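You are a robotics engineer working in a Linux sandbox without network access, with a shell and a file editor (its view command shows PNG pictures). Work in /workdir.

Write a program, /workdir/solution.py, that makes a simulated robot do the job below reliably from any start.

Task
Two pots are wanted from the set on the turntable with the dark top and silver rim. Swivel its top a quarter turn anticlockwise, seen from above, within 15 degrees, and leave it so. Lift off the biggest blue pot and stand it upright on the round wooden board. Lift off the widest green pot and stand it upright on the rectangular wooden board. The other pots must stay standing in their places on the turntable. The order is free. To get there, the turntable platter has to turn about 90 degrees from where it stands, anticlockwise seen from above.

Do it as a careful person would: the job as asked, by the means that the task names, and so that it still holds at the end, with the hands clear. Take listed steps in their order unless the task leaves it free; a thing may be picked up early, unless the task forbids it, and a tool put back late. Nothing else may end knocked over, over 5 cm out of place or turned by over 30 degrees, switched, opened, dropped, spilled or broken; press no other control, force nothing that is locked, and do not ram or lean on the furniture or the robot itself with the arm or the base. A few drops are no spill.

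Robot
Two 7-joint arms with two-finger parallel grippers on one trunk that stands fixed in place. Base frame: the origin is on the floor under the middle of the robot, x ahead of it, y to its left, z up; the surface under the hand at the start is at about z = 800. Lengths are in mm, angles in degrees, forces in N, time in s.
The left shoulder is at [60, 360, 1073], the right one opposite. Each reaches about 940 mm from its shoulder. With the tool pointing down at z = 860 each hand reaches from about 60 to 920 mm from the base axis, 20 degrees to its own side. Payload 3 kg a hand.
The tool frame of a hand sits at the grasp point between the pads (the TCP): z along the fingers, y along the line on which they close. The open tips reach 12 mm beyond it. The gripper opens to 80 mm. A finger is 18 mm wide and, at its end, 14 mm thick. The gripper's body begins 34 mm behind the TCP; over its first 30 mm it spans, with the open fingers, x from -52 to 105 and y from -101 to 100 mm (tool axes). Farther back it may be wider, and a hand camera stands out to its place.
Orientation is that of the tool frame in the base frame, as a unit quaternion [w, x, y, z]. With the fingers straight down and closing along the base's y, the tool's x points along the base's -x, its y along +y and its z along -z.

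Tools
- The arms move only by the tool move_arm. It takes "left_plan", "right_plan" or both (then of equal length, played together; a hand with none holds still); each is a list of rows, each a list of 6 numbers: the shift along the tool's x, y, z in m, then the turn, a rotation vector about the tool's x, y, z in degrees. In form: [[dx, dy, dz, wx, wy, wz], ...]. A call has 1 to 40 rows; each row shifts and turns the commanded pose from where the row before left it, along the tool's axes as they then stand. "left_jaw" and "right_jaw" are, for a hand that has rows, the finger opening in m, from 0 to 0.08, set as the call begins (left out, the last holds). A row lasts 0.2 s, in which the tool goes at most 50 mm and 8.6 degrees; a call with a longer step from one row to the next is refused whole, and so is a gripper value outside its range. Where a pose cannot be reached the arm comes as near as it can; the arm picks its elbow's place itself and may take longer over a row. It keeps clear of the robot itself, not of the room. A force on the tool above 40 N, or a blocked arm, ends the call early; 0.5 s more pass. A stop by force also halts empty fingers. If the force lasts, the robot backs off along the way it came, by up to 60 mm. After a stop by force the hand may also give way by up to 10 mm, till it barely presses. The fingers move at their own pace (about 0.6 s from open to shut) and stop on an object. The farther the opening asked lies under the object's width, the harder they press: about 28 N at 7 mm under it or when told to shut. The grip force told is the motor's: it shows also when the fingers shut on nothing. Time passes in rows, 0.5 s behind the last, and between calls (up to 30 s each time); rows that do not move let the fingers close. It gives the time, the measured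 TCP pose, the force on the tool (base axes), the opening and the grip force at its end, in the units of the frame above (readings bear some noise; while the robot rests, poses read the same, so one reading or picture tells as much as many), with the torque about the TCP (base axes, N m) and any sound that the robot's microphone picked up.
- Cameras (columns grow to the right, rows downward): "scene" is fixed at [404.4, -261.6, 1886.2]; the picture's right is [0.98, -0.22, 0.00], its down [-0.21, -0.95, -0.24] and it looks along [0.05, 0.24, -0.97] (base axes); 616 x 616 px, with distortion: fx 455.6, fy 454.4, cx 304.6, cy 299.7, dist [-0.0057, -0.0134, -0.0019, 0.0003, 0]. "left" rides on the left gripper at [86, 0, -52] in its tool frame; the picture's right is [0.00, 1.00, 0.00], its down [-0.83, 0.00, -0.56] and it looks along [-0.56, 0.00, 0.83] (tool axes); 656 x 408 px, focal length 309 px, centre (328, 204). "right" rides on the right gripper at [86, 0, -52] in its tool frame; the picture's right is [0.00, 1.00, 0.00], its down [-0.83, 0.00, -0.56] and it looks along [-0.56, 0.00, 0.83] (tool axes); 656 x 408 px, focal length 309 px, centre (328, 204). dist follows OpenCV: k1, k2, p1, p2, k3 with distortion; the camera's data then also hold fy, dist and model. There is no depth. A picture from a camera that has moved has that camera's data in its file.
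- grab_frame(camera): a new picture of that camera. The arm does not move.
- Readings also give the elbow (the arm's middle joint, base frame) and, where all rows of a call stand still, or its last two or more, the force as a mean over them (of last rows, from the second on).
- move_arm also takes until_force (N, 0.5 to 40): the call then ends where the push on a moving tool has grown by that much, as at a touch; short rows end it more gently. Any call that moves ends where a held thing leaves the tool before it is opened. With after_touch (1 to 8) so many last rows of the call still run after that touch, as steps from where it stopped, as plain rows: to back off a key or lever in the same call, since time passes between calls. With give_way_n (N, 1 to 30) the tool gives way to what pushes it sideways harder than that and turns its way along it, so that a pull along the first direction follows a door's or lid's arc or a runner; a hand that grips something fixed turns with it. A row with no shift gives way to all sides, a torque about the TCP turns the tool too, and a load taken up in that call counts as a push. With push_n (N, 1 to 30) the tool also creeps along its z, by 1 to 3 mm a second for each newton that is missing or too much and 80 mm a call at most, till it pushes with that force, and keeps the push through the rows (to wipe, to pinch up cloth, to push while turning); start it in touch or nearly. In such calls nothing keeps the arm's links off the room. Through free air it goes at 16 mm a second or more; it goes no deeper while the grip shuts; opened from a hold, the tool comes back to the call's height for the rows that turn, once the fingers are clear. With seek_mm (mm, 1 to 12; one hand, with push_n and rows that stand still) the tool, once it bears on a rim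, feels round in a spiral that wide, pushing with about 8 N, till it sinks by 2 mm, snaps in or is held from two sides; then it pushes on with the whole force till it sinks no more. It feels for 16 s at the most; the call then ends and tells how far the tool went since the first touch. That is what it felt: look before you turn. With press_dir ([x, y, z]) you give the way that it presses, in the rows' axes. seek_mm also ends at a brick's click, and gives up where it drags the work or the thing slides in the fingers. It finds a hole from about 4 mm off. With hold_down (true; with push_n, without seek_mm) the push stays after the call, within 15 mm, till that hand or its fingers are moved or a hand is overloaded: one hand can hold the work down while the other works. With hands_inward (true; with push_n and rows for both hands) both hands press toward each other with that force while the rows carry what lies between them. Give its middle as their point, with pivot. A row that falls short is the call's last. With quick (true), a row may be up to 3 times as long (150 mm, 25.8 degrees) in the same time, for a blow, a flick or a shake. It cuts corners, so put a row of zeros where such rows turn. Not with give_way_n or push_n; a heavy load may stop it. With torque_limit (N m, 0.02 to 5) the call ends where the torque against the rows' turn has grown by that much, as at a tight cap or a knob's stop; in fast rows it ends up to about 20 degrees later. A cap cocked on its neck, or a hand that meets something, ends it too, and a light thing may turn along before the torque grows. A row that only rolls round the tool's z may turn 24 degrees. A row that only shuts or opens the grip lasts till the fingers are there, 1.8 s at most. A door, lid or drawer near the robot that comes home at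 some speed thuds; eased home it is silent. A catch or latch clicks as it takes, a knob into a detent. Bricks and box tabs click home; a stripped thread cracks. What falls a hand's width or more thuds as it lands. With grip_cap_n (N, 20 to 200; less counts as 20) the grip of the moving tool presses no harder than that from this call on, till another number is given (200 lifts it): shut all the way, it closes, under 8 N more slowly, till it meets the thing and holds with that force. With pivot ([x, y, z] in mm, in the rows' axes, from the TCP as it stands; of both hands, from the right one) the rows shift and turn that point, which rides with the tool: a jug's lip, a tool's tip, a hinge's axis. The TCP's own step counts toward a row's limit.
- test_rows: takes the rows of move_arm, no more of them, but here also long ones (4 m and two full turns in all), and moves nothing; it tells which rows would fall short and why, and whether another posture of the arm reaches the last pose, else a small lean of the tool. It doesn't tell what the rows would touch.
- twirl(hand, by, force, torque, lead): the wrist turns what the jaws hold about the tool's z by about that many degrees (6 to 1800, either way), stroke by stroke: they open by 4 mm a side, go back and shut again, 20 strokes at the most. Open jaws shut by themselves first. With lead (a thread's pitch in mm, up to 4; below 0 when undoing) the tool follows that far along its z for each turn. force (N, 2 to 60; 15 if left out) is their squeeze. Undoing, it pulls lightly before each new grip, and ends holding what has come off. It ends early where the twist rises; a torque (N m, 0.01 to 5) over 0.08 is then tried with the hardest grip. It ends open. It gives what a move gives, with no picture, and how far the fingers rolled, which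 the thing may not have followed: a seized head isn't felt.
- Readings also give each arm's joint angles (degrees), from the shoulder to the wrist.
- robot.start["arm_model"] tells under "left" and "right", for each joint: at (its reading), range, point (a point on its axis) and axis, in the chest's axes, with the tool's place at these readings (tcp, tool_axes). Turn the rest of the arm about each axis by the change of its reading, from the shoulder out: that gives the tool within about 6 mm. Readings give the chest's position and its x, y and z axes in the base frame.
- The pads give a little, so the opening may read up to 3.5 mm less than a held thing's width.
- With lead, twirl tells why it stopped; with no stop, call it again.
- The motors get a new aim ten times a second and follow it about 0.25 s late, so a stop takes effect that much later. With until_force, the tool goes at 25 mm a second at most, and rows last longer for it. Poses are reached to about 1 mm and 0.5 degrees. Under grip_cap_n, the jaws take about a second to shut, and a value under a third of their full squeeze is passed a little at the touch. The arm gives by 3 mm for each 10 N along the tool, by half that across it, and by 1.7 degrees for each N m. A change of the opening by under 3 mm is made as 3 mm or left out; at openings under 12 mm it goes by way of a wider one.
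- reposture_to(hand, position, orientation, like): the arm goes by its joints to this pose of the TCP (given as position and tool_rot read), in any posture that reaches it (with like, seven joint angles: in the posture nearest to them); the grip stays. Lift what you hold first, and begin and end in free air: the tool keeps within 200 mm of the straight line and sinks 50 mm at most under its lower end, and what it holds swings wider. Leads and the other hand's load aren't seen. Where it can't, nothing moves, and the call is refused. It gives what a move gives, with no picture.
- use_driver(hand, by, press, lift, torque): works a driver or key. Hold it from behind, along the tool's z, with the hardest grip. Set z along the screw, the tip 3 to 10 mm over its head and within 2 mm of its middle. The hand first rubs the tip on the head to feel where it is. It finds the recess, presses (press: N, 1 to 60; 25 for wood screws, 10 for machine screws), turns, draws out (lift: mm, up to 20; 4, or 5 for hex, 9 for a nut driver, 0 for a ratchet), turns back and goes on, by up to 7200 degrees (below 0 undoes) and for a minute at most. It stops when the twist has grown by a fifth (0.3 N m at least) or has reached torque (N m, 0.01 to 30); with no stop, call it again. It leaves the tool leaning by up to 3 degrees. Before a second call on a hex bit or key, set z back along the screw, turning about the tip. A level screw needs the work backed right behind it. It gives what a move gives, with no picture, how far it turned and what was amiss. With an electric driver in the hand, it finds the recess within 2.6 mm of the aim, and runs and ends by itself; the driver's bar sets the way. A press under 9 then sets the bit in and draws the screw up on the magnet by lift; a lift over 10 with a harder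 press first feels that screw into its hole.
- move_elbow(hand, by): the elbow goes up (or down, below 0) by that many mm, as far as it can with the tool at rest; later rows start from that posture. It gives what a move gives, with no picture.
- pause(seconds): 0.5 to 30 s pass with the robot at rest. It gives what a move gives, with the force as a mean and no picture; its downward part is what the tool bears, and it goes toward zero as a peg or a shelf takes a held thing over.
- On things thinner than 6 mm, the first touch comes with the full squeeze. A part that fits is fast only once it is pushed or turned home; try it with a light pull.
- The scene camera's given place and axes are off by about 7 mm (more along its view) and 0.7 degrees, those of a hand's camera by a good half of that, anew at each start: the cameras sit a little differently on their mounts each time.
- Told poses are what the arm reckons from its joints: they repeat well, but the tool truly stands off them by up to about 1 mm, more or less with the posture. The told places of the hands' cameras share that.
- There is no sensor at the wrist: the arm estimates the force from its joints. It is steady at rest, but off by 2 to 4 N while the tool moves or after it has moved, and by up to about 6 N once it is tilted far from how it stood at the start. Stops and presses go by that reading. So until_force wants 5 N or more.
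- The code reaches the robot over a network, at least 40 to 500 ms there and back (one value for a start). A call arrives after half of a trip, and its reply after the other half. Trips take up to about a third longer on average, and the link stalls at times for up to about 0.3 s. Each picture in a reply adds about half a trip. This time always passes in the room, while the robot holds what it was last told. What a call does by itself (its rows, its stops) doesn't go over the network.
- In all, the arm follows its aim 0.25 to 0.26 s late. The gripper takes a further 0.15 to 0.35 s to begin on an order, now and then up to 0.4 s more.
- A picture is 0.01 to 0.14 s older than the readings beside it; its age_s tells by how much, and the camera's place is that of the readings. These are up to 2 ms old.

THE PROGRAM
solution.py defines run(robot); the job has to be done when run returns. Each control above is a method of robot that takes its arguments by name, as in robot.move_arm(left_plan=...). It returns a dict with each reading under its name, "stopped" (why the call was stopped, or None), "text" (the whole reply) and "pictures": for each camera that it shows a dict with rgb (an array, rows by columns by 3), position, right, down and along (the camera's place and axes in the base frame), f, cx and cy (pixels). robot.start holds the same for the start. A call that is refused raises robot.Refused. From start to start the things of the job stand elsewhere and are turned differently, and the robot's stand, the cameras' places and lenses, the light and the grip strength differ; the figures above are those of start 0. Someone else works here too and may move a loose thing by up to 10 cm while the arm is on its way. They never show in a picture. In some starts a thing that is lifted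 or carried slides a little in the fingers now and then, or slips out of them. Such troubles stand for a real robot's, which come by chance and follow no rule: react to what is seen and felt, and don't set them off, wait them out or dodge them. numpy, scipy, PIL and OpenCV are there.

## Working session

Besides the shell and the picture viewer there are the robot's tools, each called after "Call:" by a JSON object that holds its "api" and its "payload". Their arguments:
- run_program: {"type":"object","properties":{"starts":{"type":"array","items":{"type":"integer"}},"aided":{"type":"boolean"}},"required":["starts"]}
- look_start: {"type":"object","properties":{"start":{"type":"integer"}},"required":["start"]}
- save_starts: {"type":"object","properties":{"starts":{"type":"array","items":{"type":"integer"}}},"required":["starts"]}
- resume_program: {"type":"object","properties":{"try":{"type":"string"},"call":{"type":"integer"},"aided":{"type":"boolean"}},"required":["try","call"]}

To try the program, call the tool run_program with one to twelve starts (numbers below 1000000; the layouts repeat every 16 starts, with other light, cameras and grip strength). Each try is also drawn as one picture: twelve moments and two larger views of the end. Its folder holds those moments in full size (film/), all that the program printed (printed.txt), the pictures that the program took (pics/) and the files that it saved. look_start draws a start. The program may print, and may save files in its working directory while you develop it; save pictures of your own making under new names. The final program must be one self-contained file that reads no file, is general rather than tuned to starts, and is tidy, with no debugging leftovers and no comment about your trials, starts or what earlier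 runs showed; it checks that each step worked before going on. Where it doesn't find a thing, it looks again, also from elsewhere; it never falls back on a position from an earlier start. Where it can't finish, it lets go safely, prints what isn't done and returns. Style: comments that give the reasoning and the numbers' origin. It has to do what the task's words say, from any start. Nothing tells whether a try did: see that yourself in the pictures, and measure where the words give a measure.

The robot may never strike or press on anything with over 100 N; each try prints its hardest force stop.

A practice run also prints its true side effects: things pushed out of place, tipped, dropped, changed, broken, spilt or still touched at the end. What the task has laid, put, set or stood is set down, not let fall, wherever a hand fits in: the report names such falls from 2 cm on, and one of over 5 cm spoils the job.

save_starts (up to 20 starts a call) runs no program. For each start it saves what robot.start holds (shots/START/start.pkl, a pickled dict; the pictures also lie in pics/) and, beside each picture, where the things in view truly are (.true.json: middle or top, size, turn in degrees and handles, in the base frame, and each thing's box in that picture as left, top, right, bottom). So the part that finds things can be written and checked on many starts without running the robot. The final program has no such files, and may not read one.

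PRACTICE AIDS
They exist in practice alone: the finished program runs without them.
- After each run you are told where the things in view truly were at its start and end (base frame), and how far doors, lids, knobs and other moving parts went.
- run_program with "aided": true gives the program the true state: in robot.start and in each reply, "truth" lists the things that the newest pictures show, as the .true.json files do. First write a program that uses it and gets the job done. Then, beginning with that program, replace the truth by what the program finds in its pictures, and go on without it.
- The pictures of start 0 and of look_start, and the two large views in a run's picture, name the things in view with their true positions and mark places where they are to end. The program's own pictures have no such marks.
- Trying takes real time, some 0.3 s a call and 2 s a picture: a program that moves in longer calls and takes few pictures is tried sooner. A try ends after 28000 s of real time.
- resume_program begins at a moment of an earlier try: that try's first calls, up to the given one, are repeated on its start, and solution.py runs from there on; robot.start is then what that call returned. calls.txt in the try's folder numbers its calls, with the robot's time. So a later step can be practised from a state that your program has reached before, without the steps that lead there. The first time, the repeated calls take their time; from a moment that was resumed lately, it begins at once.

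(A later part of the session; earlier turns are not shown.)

```bash
cd /workdir; wc -l dev/p_*.py; cat dev/build.sh; cat dev/p_head.py dev/p_vision.py
```

```text
  133 dev/p_arm.py
   40 dev/p_debug.py
   79 dev/p_head.py
  335 dev/p_job.py
  122 dev/p_plan.py
  207 dev/p_vision.py
  916 total
cd /workdir/dev; cat p_head.py p_vision.py p_arm.py p_plan.py p_job.py > ../solution.py
[ "$1" = dbg ] && cat p_debug.py >> ../solution.py
python3 -m py_compile ../solution.py; rm -rf ../__pycache__
"""Turn the turntable a quarter turn, then stand two of its pots on their boards.

A fingertip pressed on the platter drags it round. Each pot is then pinched by
its wall (the green one is wider than the jaws open), carried off and lowered
until it touches. The cameras check every step before the next one begins.

Lengths are in mm and angles in degrees, in the base frame unless said otherwise.
"""
import itertools
from collections import namedtuple

import cv2
import numpy as np
from scipy import ndimage, signal
from scipy.spatial.transform import Rotation

UP = np.array([0.0, 0.0, 1.0])

# Sizes of the things, as measured on them. Their places always come from pictures.
TABLE = 800.0
PLATTER_TOP = TABLE + 125
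PLATTER_RADIUS = 150
PLATTER_EDGES = ((143, 0), (150, 10))   # the bevelled rim's two edges: radius, depth under the top
POT_HEIGHT = 54                         # of both wanted pots; the small ones are about 42
# All pots are bulged bowls: their radius against their height, both as fractions.
POT_PROFILE = np.array([(0, 0.48), (0.1, 0.68), (0.26, 0.88), (0.5, 0.99), (0.72, 0.99), (0.97, 0.88)])
POT_RADII = (25, 28, 31, 34.5, 38, 43, 48.5, 54)    # sizes tried in a picture, about 11 % apart
DRILL_RADIUS, DRILL_TOP = 100, TABLE + 190          # the one tall thing near the boards

# What goes where. The other pots have radii of 28 (blue) and up to 31 (green).
Order = namedtuple("Order", "name colour radius board board_size board_top")
ORDERS = (Order("biggest blue pot", "blue", 38, "round", (230, 230), TABLE + 8),
          Order("widest green pot", "green", 48.5, "rectangular", (260, 170), TABLE + 12))
QUARTER_TURN = 90
HOVER = TABLE + 85      # height of a carried pot's foot: over the rolling pin (55) and the other pot (66)

# The robot, from its description and its arm model.
SHOULDER = np.array([60.0, 360.0, 1073.0])          # the left one
CAMERA = np.array([86.0, 0.0, -52.0])               # in the tool frame
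CAMERA_SLANT = 34                                   # its view against the tool's z
FINGER_DEPTH = 80                                   # from it to the fingers, along its view
FINGER_ROWS = 110                                   # they fill the lowest rows of its picture
PINCH_OPENING = 30      # 12 mm of room on each side of a wall, and still fits the blue pot's mouth

Pot = namedtuple("Pot", "colour middle radius axis fit")
Board = namedtuple("Board", "middle yaw fit")
Cylinder = namedtuple("Cylinder", "middle radius top")


class Trouble(Exception):
    """A step did not go as planned."""


def unit(angle):
    """The level unit vector at this angle from the base's x."""
    return np.array([np.cos(np.radians(angle)), np.sin(np.radians(angle)), 0.0])


def direction(vector):
    return np.degrees(np.arctan2(vector[1], vector[0]))


def apart(a, b):
    """Distance as seen from above."""
    return np.hypot(*(a - b)[:2])


def at_height(point, z):
    return np.array([point[0], point[1], z], float)


def turned(point, about, angle):
    return about + Rotation.from_euler("z", angle, degrees=True).apply(point - about)


def pot_height(radius):
    return min(POT_HEIGHT, 1.42 * radius)


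# ---------------------------------------------------------------- seeing

class View:
    """One picture with its camera, reduced to the colours that matter."""

    def __init__(self, picture, on_hand=False):
        self.cam = picture
        self.origin = np.array(picture["position"], float)
        self.axes = np.array([picture[k] for k in ("right", "down", "along")], float)
        rgb = cv2.GaussianBlur(picture["rgb"].astype(np.float32), (0, 0), 0.7)
        # The table is the main pale grey thing in any view: dividing by its
        # colour takes out the camera's brightness and colour cast.
        high, low = rgb.max(2), rgb.min(2)
        pale = (high - low <= 0.25 * high) & (high < 250)
        white = np.full(3, 180.0)
        if pale.any():
            white = np.maximum(np.median(rgb[pale & (high >= np.percentile(high[pale], 70))], 0), 60)
        r, g, b = np.moveaxis(rgb / white.astype(np.float32), 2, 0)
        self.light = np.log(0.1 + (r + g + b) / 3)
        # The glaze is lime (much green, no blue, red at most equal to green)
        # or cobalt. Wood is warm, but far less red than the drill.
        self.chroma = {"green": np.maximum(g - b - 2 * np.maximum(r - g, 0), 0),
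                       "blue": np.maximum((b - np.maximum(r, g)) / (0.6 * b + 0.15) - 0.08, 0)}
        self.red = ((r > 1.9 * g) & (r > 1.9 * b) & (r > 0.3)).astype(np.float32)
        self.wood = np.clip(((r - b) / (r + b + 0.1) - 0.04) / 0.06, 0, 1) * (
            (r > 1.04 * g) & (g > 0.55 * r) & (r > 0.25))
        # Where a board can show at all: not behind a pot, nor in the rows
        # that the fingers reach into in a hand's picture.
        self.open = ((self.chroma["green"] < 0.25) & (self.chroma["blue"] < 0.25)).astype(np.float32)
        if on_hand:
            self.open[-FINGER_ROWS:] = 0

    def read(self, layer, points):
        """The layer's values at points of the base frame; NaN where out of view."""
        local = (points - self.origin) @ self.axes.T
        depth = np.maximum(local[..., 2], 1e-3)
        x, y = local[..., 0] / depth, local[..., 1] / depth
        if "dist" in self.cam:
            k1, k2, p1, p2, k3 = self.cam["dist"]
            s = np.minimum(x * x + y * y, 2.0)
            grow = 1 + s * (k1 + s * (k2 + s * k3))
            x, y = (x * grow + 2 * p1 * x * y + p2 * (s + 2 * x * x),
                    y * grow + 2 * p2 * x * y + p1 * (s + 2 * y * y))
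        column = self.cam["cx"] + self.cam["f"] * x - 0.5
        row = self.cam["cy"] + self.cam.get("fy", self.cam["f"]) * y - 0.5
        return ndimage.map_coordinates(layer, [row, column], order=1, cval=np.nan)


def grid(middle, half, step):
    """Points of a level square round middle."""
    ticks = np.arange(-int(half / step), int(half / step) + 1) * step
    x, y = np.meshgrid(ticks, ticks, indexing="ij")
    return middle + np.stack([x, y, 0 * x], -1)


def find_platter(view, near, within):
    """The middle of the turntable's top, from the two edges of its silver rim."""
    rays = np.array([unit(a) for a in range(0, 360, 6)])

    def fit(places, gap):
        score = 0
        for radius, below in PLATTER_EDGES:
            inner, outer = (view.read(view.light, places[:, None] + (radius + d) * rays - below * UP)
                            for d in (-gap, gap))
            # Polished metal is lighter or darker than its surround by turns.
            score = score + np.nan_to_num(np.minimum(abs(inner - outer) / 0.25, 1)).mean(1) / 2
        return score

    places = grid(np.array([*near[:2], PLATTER_TOP]), within, 6).reshape(-1, 3)
    best = places[np.argmax(fit(places, 5))]
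    places = grid(best, 8, 1).reshape(-1, 3)
    score = fit(places, 2.5)
    return places[np.argmax(score)], score.max()


def outline_fit(view, colour, middles, radius, axis=UP, gap=2.5):
    """How well a pot at each of these middles explains the picture (up to 1).

    The glaze colour must end sharply along the pot's outline. The pots' mirror
    images in the platter have the same hue, but they are dimmer and blurred.
    """
    sight = middles - view.origin
    distance = np.linalg.norm(sight, axis=1)[:, None, None]
    sight = sight[:, None] / distance
    across = np.cross(sight, view.axes[1])
    across /= np.linalg.norm(across, axis=2, keepdims=True)
    angles = np.linspace(0, 2 * np.pi, 36, endpoint=False)[:, None]
    lean = np.minimum(0.9 * radius / distance, 0.9)
    normals = np.sqrt(1 - lean ** 2) * (np.cos(angles) * across
                                        + np.sin(angles) * np.cross(sight, across)) - lean * sight
    # The outline point for a normal lies on the ring that stands out most along it.
    rise = normals @ axis
    flat = normals - rise[..., None] * axis
    spread = np.linalg.norm(flat, axis=2) + 1e-6
    heights, radii = (POT_PROFILE[:, 0] - 0.5) * pot_height(radius), POT_PROFILE[:, 1] * radius
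    ring = np.argmax(spread[..., None] * radii + rise[..., None] * heights, 2)
    edge = middles[:, None] + flat * (radii[ring] / spread)[..., None] + heights[ring][..., None] * axis
    inner = view.read(view.chroma[colour], edge - gap * normals)
    outer = view.read(view.chroma[colour], edge + gap * normals)
    return np.nan_to_num(np.clip((inner - outer) / (0.6 * inner + 0.1), -0.3, 1)).mean(1)


def refine_pot(view, pot, within):
    """The same upright pot, placed anew in this picture."""
    middle = pot.middle
    for half, step, gap in ((within, 3, 4), (4, 1, 2.5)):
        places = grid(middle, half, step).reshape(-1, 3)
        score = outline_fit(view, pot.colour, places, pot.radius, gap=gap)
        middle = places[np.argmax(score)]
    return pot._replace(middle=middle, fit=score.max())


def find_pots(view, near, within):
    """All upright pots that stand on the level of near, with their sizes."""
    candidates = []
    for colour in view.chroma:
        for radius in POT_RADII:
            places = grid(near + UP * pot_height(radius) / 2, within, 5)
            score = np.zeros(places.shape[:2])
            tinted = ndimage.uniform_filter(
                np.nan_to_num(view.read(view.chroma[colour], places)), 9) > 0.06
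            score[tinted] = outline_fit(view, colour, places[tinted], radius, gap=4)
            for peak in np.argwhere((score == ndimage.maximum_filter(score, 7)) & (score > 0.25)):
                candidates.append(refine_pot(view, Pot(colour, places[tuple(peak)], radius, UP, 0), 0))
    pots = []
    for pot in sorted(candidates, key=lambda pot: -pot.fit):
        if pot.fit > 0.45 and all(apart(pot.middle, other.middle) > 0.75 * (pot.radius + other.radius)
                                  for other in pots):
            pots.append(pot)
    return pots


def camera_offset(picture):
    """How far a hand camera sits beside its told place, along the tool's y.

    The two fingers mirror each other about the tool's middle plane, so the
    column about which their edges match tells where that plane really lies.
    """
    grey = cv2.GaussianBlur(picture["rgb"].astype(np.float32).mean(2), (0, 0), 1.0)
    strip = np.log(grey[-FINGER_ROWS:] + 20)
    edges = np.minimum(np.hypot(*np.gradient(strip)), 0.1)
    edges -= cv2.GaussianBlur(edges, (0, 0), 6)
    match = signal.fftconvolve(edges, edges, axes=1).sum(0)
    shifts = np.arange(len(match)) / 2 + 0.5 - picture["cx"]
    shift = shifts[np.argmax(np.where(abs(shifts) < 35, match, -np.inf))]
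    return -shift * FINGER_DEPTH / picture["f"]


def board_mask(order, yaw, offsets, margin=0):
    """Which of these offsets from its middle lie on the board, grown by margin."""
    length, width = np.array(order.board_size) / 2 + margin
    if order.board == "round":
        return np.hypot(offsets[..., 0], offsets[..., 1]) <= length
    return (abs(offsets @ unit(yaw)) <= length) & (abs(offsets @ unit(yaw + 90)) <= width)


def find_board(view, order, near, within):
    """The board of this shape, or None. Part of it may be out of view or behind a pot."""
    step = 4
    places = grid(at_height(near, order.board_top), within + 180, step)
    known = view.read(view.open, places) > 0.9
    wood = np.nan_to_num(view.read(view.wood, places)) * known
    offsets = grid(np.zeros(3), 180, step)
    away = np.linalg.norm(places - at_height(near, order.board_top), axis=2)
    best, best_score = None, 0
    for yaw in [0] if order.board == "round" else range(0, 180, 3):
        shape = board_mask(order, yaw, offsets)
        border = board_mask(order, yaw, offsets, 20) & ~shape
        inside, seen, spill = (signal.fftconvolve(layer, mask.astype(float), "same") for layer, mask
                               in ((wood, shape), (known.astype(float), shape), (wood, border)))
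        # Wood inside counts for a place; table inside and wood just outside count
        # against it. Of places that the view cannot tell apart, the nearest wins.
        score = np.where(away <= within, 2 * inside - seen - spill - 0.1 * away, 0)
        peak = np.unravel_index(np.argmax(score), score.shape)
        if score[peak] > best_score and seen[peak] > 0.2 * shape.sum():
            best_score = score[peak]
            best = Board(places[peak], yaw, inside[peak] / (seen[peak] + spill[peak]))
    # The one board's outline laid on the other overlaps it by 0.7 at best.
    return best if best and best.fit > 0.83 else None


def find_drill(view):
    """The drill as an obstacle, by its red shell; an empty list if it is not in view."""
    places = grid(np.array([550.0, 0.0, TABLE + 110]), 600, 5)
    red = ndimage.uniform_filter(np.nan_to_num(view.read(view.red, places)), 21)
    if red.max() < 0.15:
        return []
    return [Cylinder(places[np.unravel_index(np.argmax(red), red.shape)], DRILL_RADIUS, DRILL_TOP)]


def turn_between(before, after, platter):
    """How far the platter has turned, from the pattern of the pots on it.

    The pattern is irregular, so one angle fits best even if a pot is gone or moved.
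    """
    pairs = [(a, b) for a in before for b in after
             if a.colour == b.colour and abs(a.radius - b.radius) < 8]
    angles = np.arange(-90, 270, 0.5)
    votes = np.zeros(len(angles))
    for a, b in pairs:
        moved = turned(a.middle, platter, angles)
        votes += np.exp(-0.5 * (np.hypot(*(moved - b.middle)[:, :2].T) / 10) ** 2)
    if votes.max() < 1.8:
        raise Trouble("the pots on the turntable could not be matched to tell its turn")
    return angles[np.argmax(votes)]
```

```bash
cd /workdir; cat dev/p_arm.py dev/p_plan.py
```

```text
# ---------------------------------------------------------------- moving

def tool_rotation(heading, pitch, roll=0):
    """Fingers down, their tips pitched toward heading; at roll 0 the camera is behind them."""
    return Rotation.from_euler("ZYZ", [heading, 180 - pitch, roll], degrees=True).as_matrix()


class Arm:
    """One arm, with absolute poses in place of the controller's relative rows."""

    def __init__(self, robot, name):
        self.robot, self.name = robot, name
        self.side = 1 if name == "left" else -1     # the right arm mirrors the left
        self.shoulder = SHOULDER * [1, self.side, 1]
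        self.parked = False
        self.offsets = [camera_offset(robot.start["pictures"][name])]
        self.note(robot.start)

    def note(self, reply):
        w, x, y, z = reply[self.name + "_tool_rot"]
        self.rotation = Rotation.from_quat([x, y, z, w]).as_matrix()
        self.position = np.array(reply[self.name + "_position"], float)
        self.opening = reply[self.name + "_grip_width"]

    def bearing(self, point):
        return direction(point - self.shoulder)

    def stretch(self, position, rotation):
        """Distance from shoulder to wrist: 719 is the straight arm, 212 the folded one.

        The wrist lies 207 behind the TCP and 88 beside the tool's axis.
        """
        reach = position - 207 * rotation[:, 2] - self.shoulder
        along = reach @ rotation[:, 2]
        return np.hypot(np.linalg.norm(reach - along * rotation[:, 2]) - 88, along)

    def rows(self, way, step):
        """Rows from the present pose through these (position, rotation) poses."""
        position, rotation, rows = self.position, self.rotation, []
        for goal, goal_rotation in way:
            turn = Rotation.from_matrix(rotation.T @ goal_rotation).as_rotvec(degrees=True)
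            count = int(np.ceil(max(np.linalg.norm(goal - position) / step, np.linalg.norm(turn) / 7, 1)))
            for _ in range(count):
                rows.append([*(rotation.T @ (goal - position) / count / 1000), *(turn / count)])
                rotation = rotation @ Rotation.from_rotvec(turn / count, degrees=True).as_matrix()
            position = goal
        return np.array(rows).tolist()

    def play(self, way, step=40, jaw=None, **options):
        """Follow the poses; returns why the move was stopped, or None."""
        self.parked = False
        if jaw is not None:
            options[self.name + "_jaw"] = jaw / 1000
        rows = self.rows(way, step)
        for first in range(0, len(rows), 40):
            reply = self.robot.move_arm(**{self.name + "_plan": rows[first:first + 40]}, **options)
            self.note(reply)
            if reply["stopped"]:
                return reply["stopped"]
        return None

    def move(self, way, step=40, within=6, **options):
        """Follow the poses, which must bring the hand to the last of them."""
        for _ in range(3):
            stopped = self.play(way, step, **options)
            if stopped:
                raise Trouble(f"the {self.name} arm was {stopped}")
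            if np.linalg.norm(self.position - way[-1][0]) <= within:
                return
            way = way[-1:]
        raise Trouble(f"the {self.name} arm fell short of its goal")

    def can_follow(self, way):
        rows = self.rows(way, 40)
        if len(rows) > 40:
            rows = self.rows(way, 100)[:40]
        return "every row is in reach" in self.robot.test_rows(**{self.name + "_plan": rows})["text"]

    def rise(self, height):
        """Straight up to this height, if the hand is lower."""
        if self.position[2] < height - 5:
            self.play([(at_height(self.position, height), self.rotation)])

    def travel(self, position, heading, pitch, roll=0):
        """Through free air to a pose, arriving with the elbow up.

        Under rows the elbow drifts until a joint meets its limit, so every
        long move goes by the joints and names the posture to end in.
        """
        self.parked = False
        rotation = tool_rotation(heading, pitch, roll)
        bearing = self.bearing(position)
        like = [-self.side * bearing, 10, 0, 100, 0, 70 - pitch, self.side * (heading - bearing) - roll]
        x, y, z, w = Rotation.from_matrix(rotation).as_quat()
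        try:
            reply = self.robot.reposture_to(hand=self.name, position=position.tolist(),
                                            orientation=[w, x, y, z], like=like)
        except self.robot.Refused:
            self.move([(position, rotation)], within=15)
            return
        self.note(reply)
        if reply["stopped"]:
            raise Trouble(f"the {self.name} arm was {reply['stopped']}")

    def grip(self, opening):
        self.play([(self.position, self.rotation)], jaw=opening)

    def holds_wall(self):
        """A pot's wall is about 5 thick and reads more where it is curved or slanted."""
        return 2 < self.opening < 16

    def touch_down(self, lowest):
        """Lower the hand until something bears it; False if nothing does above lowest.

        The force is only estimated, so a touch counts once it is felt twice at one height.
        """
        goal, rotation, felt = at_height(self.position, lowest), self.rotation, np.inf
        for _ in range(8):
            if not self.play([(goal, rotation)], step=2.5, until_force=5):
                return False
            if felt - self.position[2] < 1.5:
                return True
            felt = self.position[2]
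        return False

    def look(self):
        """A new picture, its camera's place corrected by where the fingers show in it."""
        picture = dict(self.robot.grab_frame(camera=self.name)["pictures"][self.name])
        self.offsets.append(camera_offset(picture))
        picture["position"] = picture["position"] + np.median(self.offsets) * np.array(picture["right"])
        return View(picture, on_hand=True)


# ---------------------------------------------------------------- planning

def hand_points(opening):
    """Points on the hand's outside in the tool frame: fingers, body, camera blocks, flange."""
    fingers = [(x, side * (opening / 2 + y), z) for x in (-9, 9) for side in (-1, 1)
               for y, z in ((0, 12), (14, 12), (14, -9), (20, -20), (26, -32))]
    body = [(x, y, z) for x in (-21, 21) for y in range(-100, 101, 10) for z in (-35, -100)]
    cameras = [(x, y, -46) for x in (-52, 70, 88, 105) for y in (-17, 0, 17)]
    flange = [55 * unit(a) - z * UP for a in range(0, 360, 45) for z in (120, 200)]
    return np.array(fingers + body + cameras + flange, float)


def clearance(points, position, rotation, obstacles):
    """The least gap between the hand's points at this pose and the obstacles."""
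    points = position + points @ rotation.T
    return min((np.maximum(np.hypot(*(points - middle)[:, :2].T) - radius, points[:, 2] - top).min()
                for middle, radius, top in obstacles), default=np.inf)


def as_obstacle(pot):
    return Cylinder(pot.middle, pot.radius, pot.middle[2] + pot_height(pot.radius) / 2)


def strain(arm, position, rotation):
    """A cost for poses near the ends of the arm's reach, where it tracks badly."""
    stretch = arm.stretch(position, rotation)
    return max(stretch - 690, 0) + 3 * max(stretch - 712, 0) + 0.25 * max(300 - stretch, 0)


class Stroke(namedtuple("Stroke", "arm platter start span pitch")):
    """A fingertip's drag along an arc on the platter, beginning at the angle start."""

    RADIUS = 128    # 15 inside the flat top's edge, for leverage and to stay clear of the pots

    def heading(self, angle):
        # Following the platter's turn by half keeps both the twist under the
        # fingertip and the reach small.
        midway = self.platter + self.RADIUS * unit(self.start + self.span / 2)
        return self.arm.bearing(midway) + (angle - self.span / 2) / 2

    def pose(self, angle, above=0):
        rotation = tool_rotation(self.heading(angle), self.pitch)
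        tip = self.platter + self.RADIUS * unit(self.start + angle) + above * UP
        return tip - rotation @ [9, 0, 12], rotation    # the pitched tips touch with this edge


def plan_stroke(arms, platter, pots, span):
    """The stroke with most room and reach that turns the platter by span, or by half of it."""
    points = hand_points(0)

    def judge(stroke):
        angles = np.linspace(0, stroke.span, 4)
        gap = min(clearance(points, *stroke.pose(angle), [
            as_obstacle(pot._replace(middle=turned(pot.middle, platter, angle))) for pot in pots])
            for angle in angles)
        effort = max(strain(stroke.arm, *stroke.pose(angle, 40)) for angle in angles)
        return min(gap, 15) - effort - 0.1 * stroke.pitch if gap > 5 and effort < 25 else -np.inf

    for part in (span, span / 2):
        stroke = max((Stroke(arm, platter, start, part, pitch) for arm in arms
                      for start in range(100, 261, 8) for pitch in (12, 20, 28)), key=judge)
        if judge(stroke) > -np.inf:
            return stroke
    raise Trouble("there is no free place on the platter within reach")


class Pinch(namedtuple("Pinch", "arm radius side pitch")):
    """A grip on a pot's left (side 1) or right wall, one finger inside it.

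    The pitch is about the closing line, so the pads stay upright like the wall.
    The same pinch at any heading holds the pot upright.
    """

    @property
    def height(self):
        """Of the TCP above the pot's foot.

        At 19 under the rim the pads lie on the upright belly of the wall;
        a pitched hand stops earlier, with its body 4 above the rim.
        """
        pitch = np.radians(self.pitch)
        return POT_HEIGHT - min(19, 35 * np.cos(pitch) - 21 * np.sin(pitch) - 4)

    def pose(self, foot, heading, above=0):
        wall = foot + (self.radius - 4) * unit(heading + 90 * self.side)
        return wall + (self.height + above) * UP, tool_rotation(heading, self.pitch)

    def headings(self, foot, obstacles):
        """The headings at which a pot can stand at foot in this pinch, each with a merit."""
        points = hand_points(PINCH_OPENING)
        found = []
        # The last joint's range (-209 to 119) allows these turns off the arm's own line.
        for swing in range(-160, 61, 10):
            heading = self.arm.bearing(foot) + self.arm.side * swing
            effort = max(strain(self.arm, *self.pose(foot, heading, above)) for above in (0, 60))
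            if effort < 40:
                gap = clearance(points, *self.pose(foot, heading), obstacles)
                if gap > 2:
                    found.append((min(gap, 15) - effort - 0.04 * abs(swing), heading))
        return sorted(found, reverse=True)


def pot_points(pinch):
    """Points round the foot of the held pot, in the tool frame."""
    position, rotation = pinch.pose(np.zeros(3), 0)
    return (np.array([pinch.radius * unit(a) for a in range(0, 360, 30)]) - position) @ rotation


def plan_pinch(arms, order, foot, goal, obstacles):
    """The pinch and heading that best serve both to take the pot at foot and to stand it at goal."""
    plans = []
    for arm, side, pitch in itertools.product(arms, (1, -1), range(0, 41, 5)):
        pinch = Pinch(arm, order.radius, side, pitch)
        take, put = pinch.headings(foot, obstacles), pinch.headings(goal, obstacles)
        if take and put:
            # Less pitch means a deeper, surer grip.
            plans.append((take[0][0] + put[0][0] - 0.3 * pitch, pinch, take[0][1]))
    if not plans:
        raise Trouble(f"no grip on the {order.name} is free and within reach")
    return max(plans, key=lambda plan: plan[0])[1:]
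```

```bash
cd /workdir; cat dev/p_job.py dev/p_debug.py
```

```text
# ---------------------------------------------------------------- the job

class Job:
    CRUISE = 1100   # height of the TCP for free travel: 50 of sag still clears pots and drill

    def __init__(self, robot):
        self.robot = robot
        self.arms = [Arm(robot, "left"), Arm(robot, "right")]
        self.platter = None     # middle of the turntable's top
        self.first_pots = []    # the pots on it before the turn
        self.pots = []          # and as last seen
        self.boards = {}
        self.drill = []
        self.placed = {}        # wanted pots that stand on their boards

    # -- looking

    def park(self, arm):
        """Out to the side, clear of the other arm and of the scene camera's view."""
        if not arm.parked:
            arm.rise(self.CRUISE)
            arm.travel(np.array([330.0, 600.0 * arm.side, 1250.0]), 0, 0)
            arm.parked = True

    def make_room(self, arm):
        """Park the other arm and bring this one up to where it can travel."""
        for other in self.arms:
            if other is not arm:
                self.park(other)
        arm.rise(self.CRUISE)

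    def scene(self):
        return View(self.robot.grab_frame(camera="scene")["pictures"]["scene"])

    def look_down(self, target, height=330, arm=None):
        """A hand camera's picture of target from above, where the pots hide each other least.

        With the camera ahead of the fingers, the pitch that a far target needs
        for reach also turns the view straight down.
        """
        if arm is None:
            arm = min(self.arms, key=lambda arm: apart(arm.shoulder, target) + 100 * arm.parked)
        self.make_room(arm)
        heading = arm.bearing(target)
        pitch = np.interp(apart(arm.shoulder, target), (350, 850, 1000), (0, 48, 62))
        height = max(height, self.CRUISE + 100 - target[2])
        camera = target + height * (UP - np.tan(np.radians(pitch - CAMERA_SLANT)) * unit(heading))
        arm.travel(camera - tool_rotation(heading, pitch, 180) @ CAMERA, heading, pitch, 180)
        if arm.opening < 75:
            arm.grip(80)
        return arm.look()

    def survey_turntable(self, near, within=40):
        """Measure the platter and the pots on it; True if both were seen."""
        for height in (330, 400):
            view = self.look_down(at_height(near, PLATTER_TOP), height)
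            platter, fit = find_platter(view, near, within)
            pots = [pot for pot in find_pots(view, platter, PLATTER_RADIUS)
                    if apart(pot.middle, platter) < PLATTER_RADIUS]
            if fit > 0.45 and len(pots) >= 3:
                self.platter, self.pots = platter, pots
                return True
        return False

    def resurvey(self):
        if not self.survey_turntable(self.platter) and not self.survey_turntable(self.platter, 130):
            raise Trouble("the turntable is no longer seen")

    def find_things(self):
        """The scene camera tells roughly where to look; the hands look where it fails."""
        for arm in self.arms:
            self.park(arm)
        view = self.scene()
        self.drill = find_drill(view)
        ahead = np.array([400.0, 0.0, TABLE])
        for order in ORDERS:
            self.boards[order] = find_board(view, order, ahead, 600)
        for y in (250, -250, 0, 450, -450):
            if not all(self.boards.values()):
                hand_view = self.look_down(ahead + [0, y, 0], 450)
                self.drill = self.drill or find_drill(hand_view)
                for order in ORDERS:
                    self.boards[order] = self.boards[order] or find_board(hand_view, order, ahead, 600)
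        guesses = [(find_platter(view, np.array([750.0, 0.0]), 400)[0], 60)]
        guesses += [(np.array([800.0, y, PLATTER_TOP]), 200) for y in (0, 250, -250)]
        if not any(self.survey_turntable(*guess) for guess in guesses):
            raise Trouble("the turntable was not found")
        self.first_pots = self.pots

    def level_at(self, point):
        """The height of the table or board under this point."""
        for order, board in self.boards.items():
            if board and board_mask(order, board.yaw, point - board.middle):
                return order.board_top
        return TABLE

    def pot_on_table(self, view, order, near, within):
        """The wanted pot standing on the table or a board in this picture, or None."""
        for pot in find_pots(view, at_height(near, TABLE + 5), within):
            # What stands on the platter would be misjudged as a larger pot farther down.
            sight = pot.middle - view.origin
            passing = view.origin + sight * (PLATTER_TOP + 25 - view.origin[2]) / sight[2]
            if (pot.colour == order.colour and abs(pot.radius / order.radius - 1) < 0.15
                    and apart(passing, self.platter) > PLATTER_RADIUS - 10):
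                middle = at_height(pot.middle, self.level_at(pot.middle) + POT_HEIGHT / 2)
                return refine_pot(view, pot._replace(middle=middle, radius=order.radius), 12)
        return None

    def locate(self, order, last_seen):
        """The wanted pot: on the turntable or, if it has left that, anywhere on the table."""
        self.resurvey()
        pots = [pot for pot in self.pots if pot.colour == order.colour]
        pot = max(pots, key=lambda pot: pot.radius, default=None)
        if pot and pot.radius > 0.87 * order.radius:
            self.pots.remove(pot)
            return pot._replace(middle=at_height(pot.middle, PLATTER_TOP + POT_HEIGHT / 2),
                                radius=order.radius)
        for arm in self.arms:
            self.park(arm)
        pot = self.pot_on_table(self.scene(), order, np.array([600.0, 0.0]), 500)
        spots = [pot.middle] if pot else []
        spots += [last_seen] if last_seen is not None else []
        spots += [np.array([x, y, TABLE]) for x in (650.0, 400.0) for y in (250, -250)]
        for spot in spots:
            pot = self.pot_on_table(self.look_down(at_height(spot, TABLE)), order, spot, 280)
            if pot:
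                return pot
        raise Trouble(f"the {order.name} was not found standing anywhere")

    # -- the turn

    def turn_so_far(self):
        return turn_between(self.first_pots, self.pots, self.platter)

    def drag(self, stroke):
        arm = stroke.arm
        self.make_room(arm)
        position, rotation = stroke.pose(0)
        heading = stroke.heading(0)
        arm.travel(at_height(position - 80 * unit(heading), self.CRUISE), heading, stroke.pitch)
        arm.move([stroke.pose(0, 70)], jaw=0)
        try:
            arm.move([stroke.pose(0, 10)], step=10, until_force=8)
            if not arm.touch_down(position[2] - 8) or arm.position[2] > position[2] + 6:
                raise Trouble("the fingertip did not meet the platter's top")
            above = arm.position[2] - position[2]
            angles = np.linspace(0, stroke.span, int(abs(stroke.span) / 3) + 2)[1:]
            # 8 N is well over the force estimate's error, and far from tipping the stand.
            arm.play([stroke.pose(angle, above) for angle in angles],
                     push_n=8, press_dir=(-arm.rotation.T @ UP).tolist())
        finally:
            arm.rise(PLATTER_TOP + 90)
            self.withdraw(arm)

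    def swivel(self):
        """Drag the platter until the pots show a quarter turn, within a third of the tolerance."""
        for _ in range(5):
            missing = QUARTER_TURN - self.turn_so_far()
            if abs(missing) <= 5:
                return
            try:
                self.drag(plan_stroke(self.arms, self.platter, self.pots, missing))
            except Trouble as trouble:
                print(f"Turning again: {trouble}.")
            self.resurvey()

    # -- the pots

    def withdraw(self, arm):
        """Up to the travel height, and back a little if the arm is stretched."""
        back = 80 if arm.stretch(arm.position, arm.rotation) > 620 else 0
        goal = arm.position - back * unit(arm.bearing(arm.position))
        arm.play([(at_height(goal, max(goal[2], self.CRUISE)), arm.rotation)])

    def obstacles(self):
        return (self.drill + [as_obstacle(pot) for pot in self.pots + list(self.placed.values())]
                + [Cylinder(self.platter, PLATTER_RADIUS, PLATTER_TOP)])

    def take(self, pinch, heading, pot):
        """Close on the pot's wall; returns where its foot stood."""
        arm = pinch.arm
        self.make_room(arm)
        foot = pot.middle - POT_HEIGHT / 2 * UP
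        position, rotation = pinch.pose(foot, heading)
        # From 90 back along the fingers the pot is in the middle of the picture.
        vantage = position - 90 * rotation[:, 2]
        arm.travel(at_height(vantage - 40 * unit(heading), self.CRUISE), heading, pinch.pitch)
        arm.move([(vantage, rotation)], jaw=PINCH_OPENING)
        pot = refine_pot(arm.look(), pot, 21)
        if pot.fit < 0.5:
            raise Trouble("the pot is no longer where it was seen")
        foot = pot.middle - POT_HEIGHT / 2 * UP
        arm.move([pinch.pose(foot, heading, 42)], step=20, within=2)
        arm.move([pinch.pose(foot, heading)], step=5, within=3, until_force=8)
        arm.grip(0)
        if not arm.holds_wall():
            raise Trouble("the fingers did not close on the pot's wall")
        return foot

    def carry(self, pinch, foot, heading, order):
        """Bring the held pot over its board; returns the heading it arrives with."""
        arm, goal = pinch.arm, self.boards[order].middle
        if foot[2] > TABLE + 50:
            # Over the other pots, then off the platter on the robot's side.
            high = PLATTER_TOP + POT_HEIGHT + 12
            gate = at_height(self.platter - (PLATTER_RADIUS + 70) * unit(0), high)
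            start = [at_height(foot, high), gate]
        else:
            start = [at_height(foot, HOVER)]
        points = np.vstack([hand_points(0), pot_points(pinch)])
        # Low over the table, so that a slip is a short fall; over the top if something is in the way.
        for height, (_, arrival) in itertools.product(
                (HOVER, DRILL_TOP + 20), pinch.headings(goal, self.obstacles())[:6]):
            way = [pinch.pose(point, heading) for point in start]
            for part in np.linspace(0, 1, 11):
                point = start[-1] + part * (goal - start[-1])
                z = max(height, np.interp(part, (0, 0.3), (start[-1][2], height)))
                way.append(pinch.pose(at_height(point, z), heading + part * (arrival - heading)))
            if (all(clearance(points, *pose, self.obstacles()) > 10 for pose in way[len(start):])
                    and arm.can_follow(way)):
                arm.move(way[:1], step=15)
                arm.move(way[1:], step=30)
                return arrival
        raise Trouble(f"there is no free way to the {order.board} board")

    def aim_at_board(self, pinch, heading, order):
        """Centre the held pot over its board, which someone may have moved by up to 100."""
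        arm = pinch.arm
        for _ in range(5):
            expected = self.boards[order].middle
            board = find_board(arm.look(), order, expected, 140)
            if board is None:
                arm.rise(arm.position[2] + 80)      # a wider view
                continue
            self.boards[order] = board
            height = arm.position[2] - pinch.height
            options = [option for _, option in pinch.headings(board.middle, self.obstacles())]
            if not options:
                break
            heading = min(options, key=lambda option: abs(option - heading))
            arm.move([pinch.pose(at_height(board.middle, height), heading)], step=25)
            if apart(board.middle, expected) < 35:
                return heading
        raise Trouble(f"the {order.board} board is not seen within reach under the pot")

    def set_down(self, pinch, foot, heading):
        """Stand the held pot at foot. The fingers open only once it is borne."""
        arm = pinch.arm
        # The pot may have slid down or tilted in the fingers, so the feeling starts 25 early.
        arm.move([pinch.pose(foot, heading, 25)], step=20)
        if not arm.touch_down(pinch.pose(foot, heading, -15)[0][2]):
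            raise Trouble("the pot met nothing to stand on")
        self.let_go(arm)

    def let_go(self, arm):
        arm.grip(PINCH_OPENING)
        arm.play([(arm.position + 50 * UP, arm.rotation)], step=10)
        self.withdraw(arm)

    def free_hand(self, arm):
        """After trouble: lower what is still held onto what is under it, and clear off."""
        if arm.holds_wall():
            arm.touch_down(TABLE + 20)
        self.let_go(arm)

    def on_board(self, order):
        """Look at the board: the wanted pot if it stands upright on or beside it, else None."""
        self.placed.pop(order, None)
        for height in (330, 450):
            view = self.look_down(self.boards[order].middle, height)
            self.boards[order] = find_board(view, order, self.boards[order].middle, 140) or self.boards[order]
            pot = self.pot_on_table(view, order, self.boards[order].middle, 200)
            if pot:
                if apart(pot.middle, self.boards[order].middle) < 30:
                    self.placed[order] = pot
                return pot
        return None

    def deliver(self, order):
        if not self.boards[order]:
            raise Trouble(f"the {order.board} board was not found")
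        pot = last_seen = None
        for _ in range(6):
            pot = pot or self.locate(order, last_seen)
            pinch, heading = plan_pinch(self.arms, order, pot.middle - POT_HEIGHT / 2 * UP,
                                        self.boards[order].middle, self.obstacles())
            try:
                foot = self.take(pinch, heading, pot)
                heading = self.carry(pinch, foot, heading, order)
                heading = self.aim_at_board(pinch, heading, order)
                self.set_down(pinch, self.boards[order].middle, heading)
            except Trouble as trouble:
                print(f"Trying the {order.name} again: {trouble}.")
                last_seen, pot = pinch.arm.position, None
                self.free_hand(pinch.arm)
                continue
            pot = self.on_board(order)
            if order in self.placed:
                return
        raise Trouble(f"the {order.name} could not be stood on its board")

    # -- the whole

    def attempt(self, step, *arguments):
        """Run a step; trouble in it is told and does not keep the other steps from running."""
        try:
            step(*arguments)
            return True
        except (Trouble, self.robot.Refused) as trouble:
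            print(f"Not done: {trouble}.")
            return False

    def check_turn(self):
        self.resurvey()
        self.swivel()
        turn = self.turn_so_far()
        if abs(turn - QUARTER_TURN) > 12:
            raise Trouble(f"the turntable has turned by {turn:.0f} degrees")
        print(f"The turntable has turned by {turn:.0f} degrees.")

    def run(self):
        if self.attempt(self.find_things):
            # The turn comes first: it brings the wanted pots toward the robot.
            self.attempt(self.swivel)
            for order in ORDERS:
                if self.attempt(self.deliver, order):
                    print(f"The {order.name} stands on the {order.board} board.")
            # Lifting the pots can nudge the platter.
            self.attempt(self.check_turn)
        for arm in self.arms:
            self.attempt(self.park, arm)


def run(robot):
    Job(robot).run()


# DEBUG
import pickle, traceback, time
np.set_printoptions(precision=1,suppress=True,linewidth=200)
_log=open('log.txt','w')
def L(*a): print(*a,file=_log,flush=True)
def _short(x):
    if isinstance(x,Arm): return x.name
    if isinstance(x,Order): return x.colour
    if isinstance(x,View): return 'view'
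    if isinstance(x,Pot): return '%s%.0f@%s:%.2f'%(x.colour[0],x.radius,x.middle,x.fit)
    if isinstance(x,(tuple,list)): return '('+' '.join(_short(y) for y in x)+')'
    if isinstance(x,(float,np.floating)): return '%.2f'%x
    return str(x)
def _wrap(n):
    f=globals()[n]
    def g(*a,**k):
        t=time.process_time(); r=f(*a,**k); L(' ',n,'%.1fs'%(time.process_time()-t),_short(r)); return r
    globals()[n]=g
for _n in 'find_platter find_pots find_board find_drill turn_between plan_stroke plan_pinch'.split(): _wrap(_n)
class Spy:
    def __init__(s,r): s._r=r; s.start=r.start; s.Refused=r.Refused; s.n=0
    def __getattr__(s,n):
        f=getattr(s._r,n)
        def g(**k):
            try: r=f(**k)
            except s._r.Refused as e: L('REFUSED',n,e); raise
            s.n+=1
            h=k.get('hand') or ('left' if 'left_plan' in k else 'right')
            who=[fr.name for fr in traceback.extract_stack()[:-1] if fr.name not in('run','attempt','g','play','move','<genexpr>')][-3:]
            if n=='grab_frame':
                L(s.n,'PIC',k['camera'],'/'.join(who),[(t['name'][:5],t['centre'],t.get('tilt',t.get('now'))) for t in r.get('truth',[]) if 'centre' in t and t['name'][:5] in('large','wide ','turnt','clay ') or t['name']=='wooden bat'] or '')
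                pickle.dump(r,open('%03d_%s.pkl'%(s.n,k['camera']),'wb'))
            elif n=='test_rows': L(s.n,'test',r['text'][:150].replace('\n',' '))
            else: L(s.n,r['clock'],'/'.join(who),h[0],r[h+'_position'],'F',r[h+'_wrist_force'],'w',r[h+'_grip_width'],'q',[round(q) for q in r[h+'_joint angles']],(r['stopped'] or '')[:110],[l for l in r['text'].split('\n') if 'sound' in l or 'heard' in l] or '')
            return r
        return g
def run(robot):
    Job(Spy(robot)).run()
```

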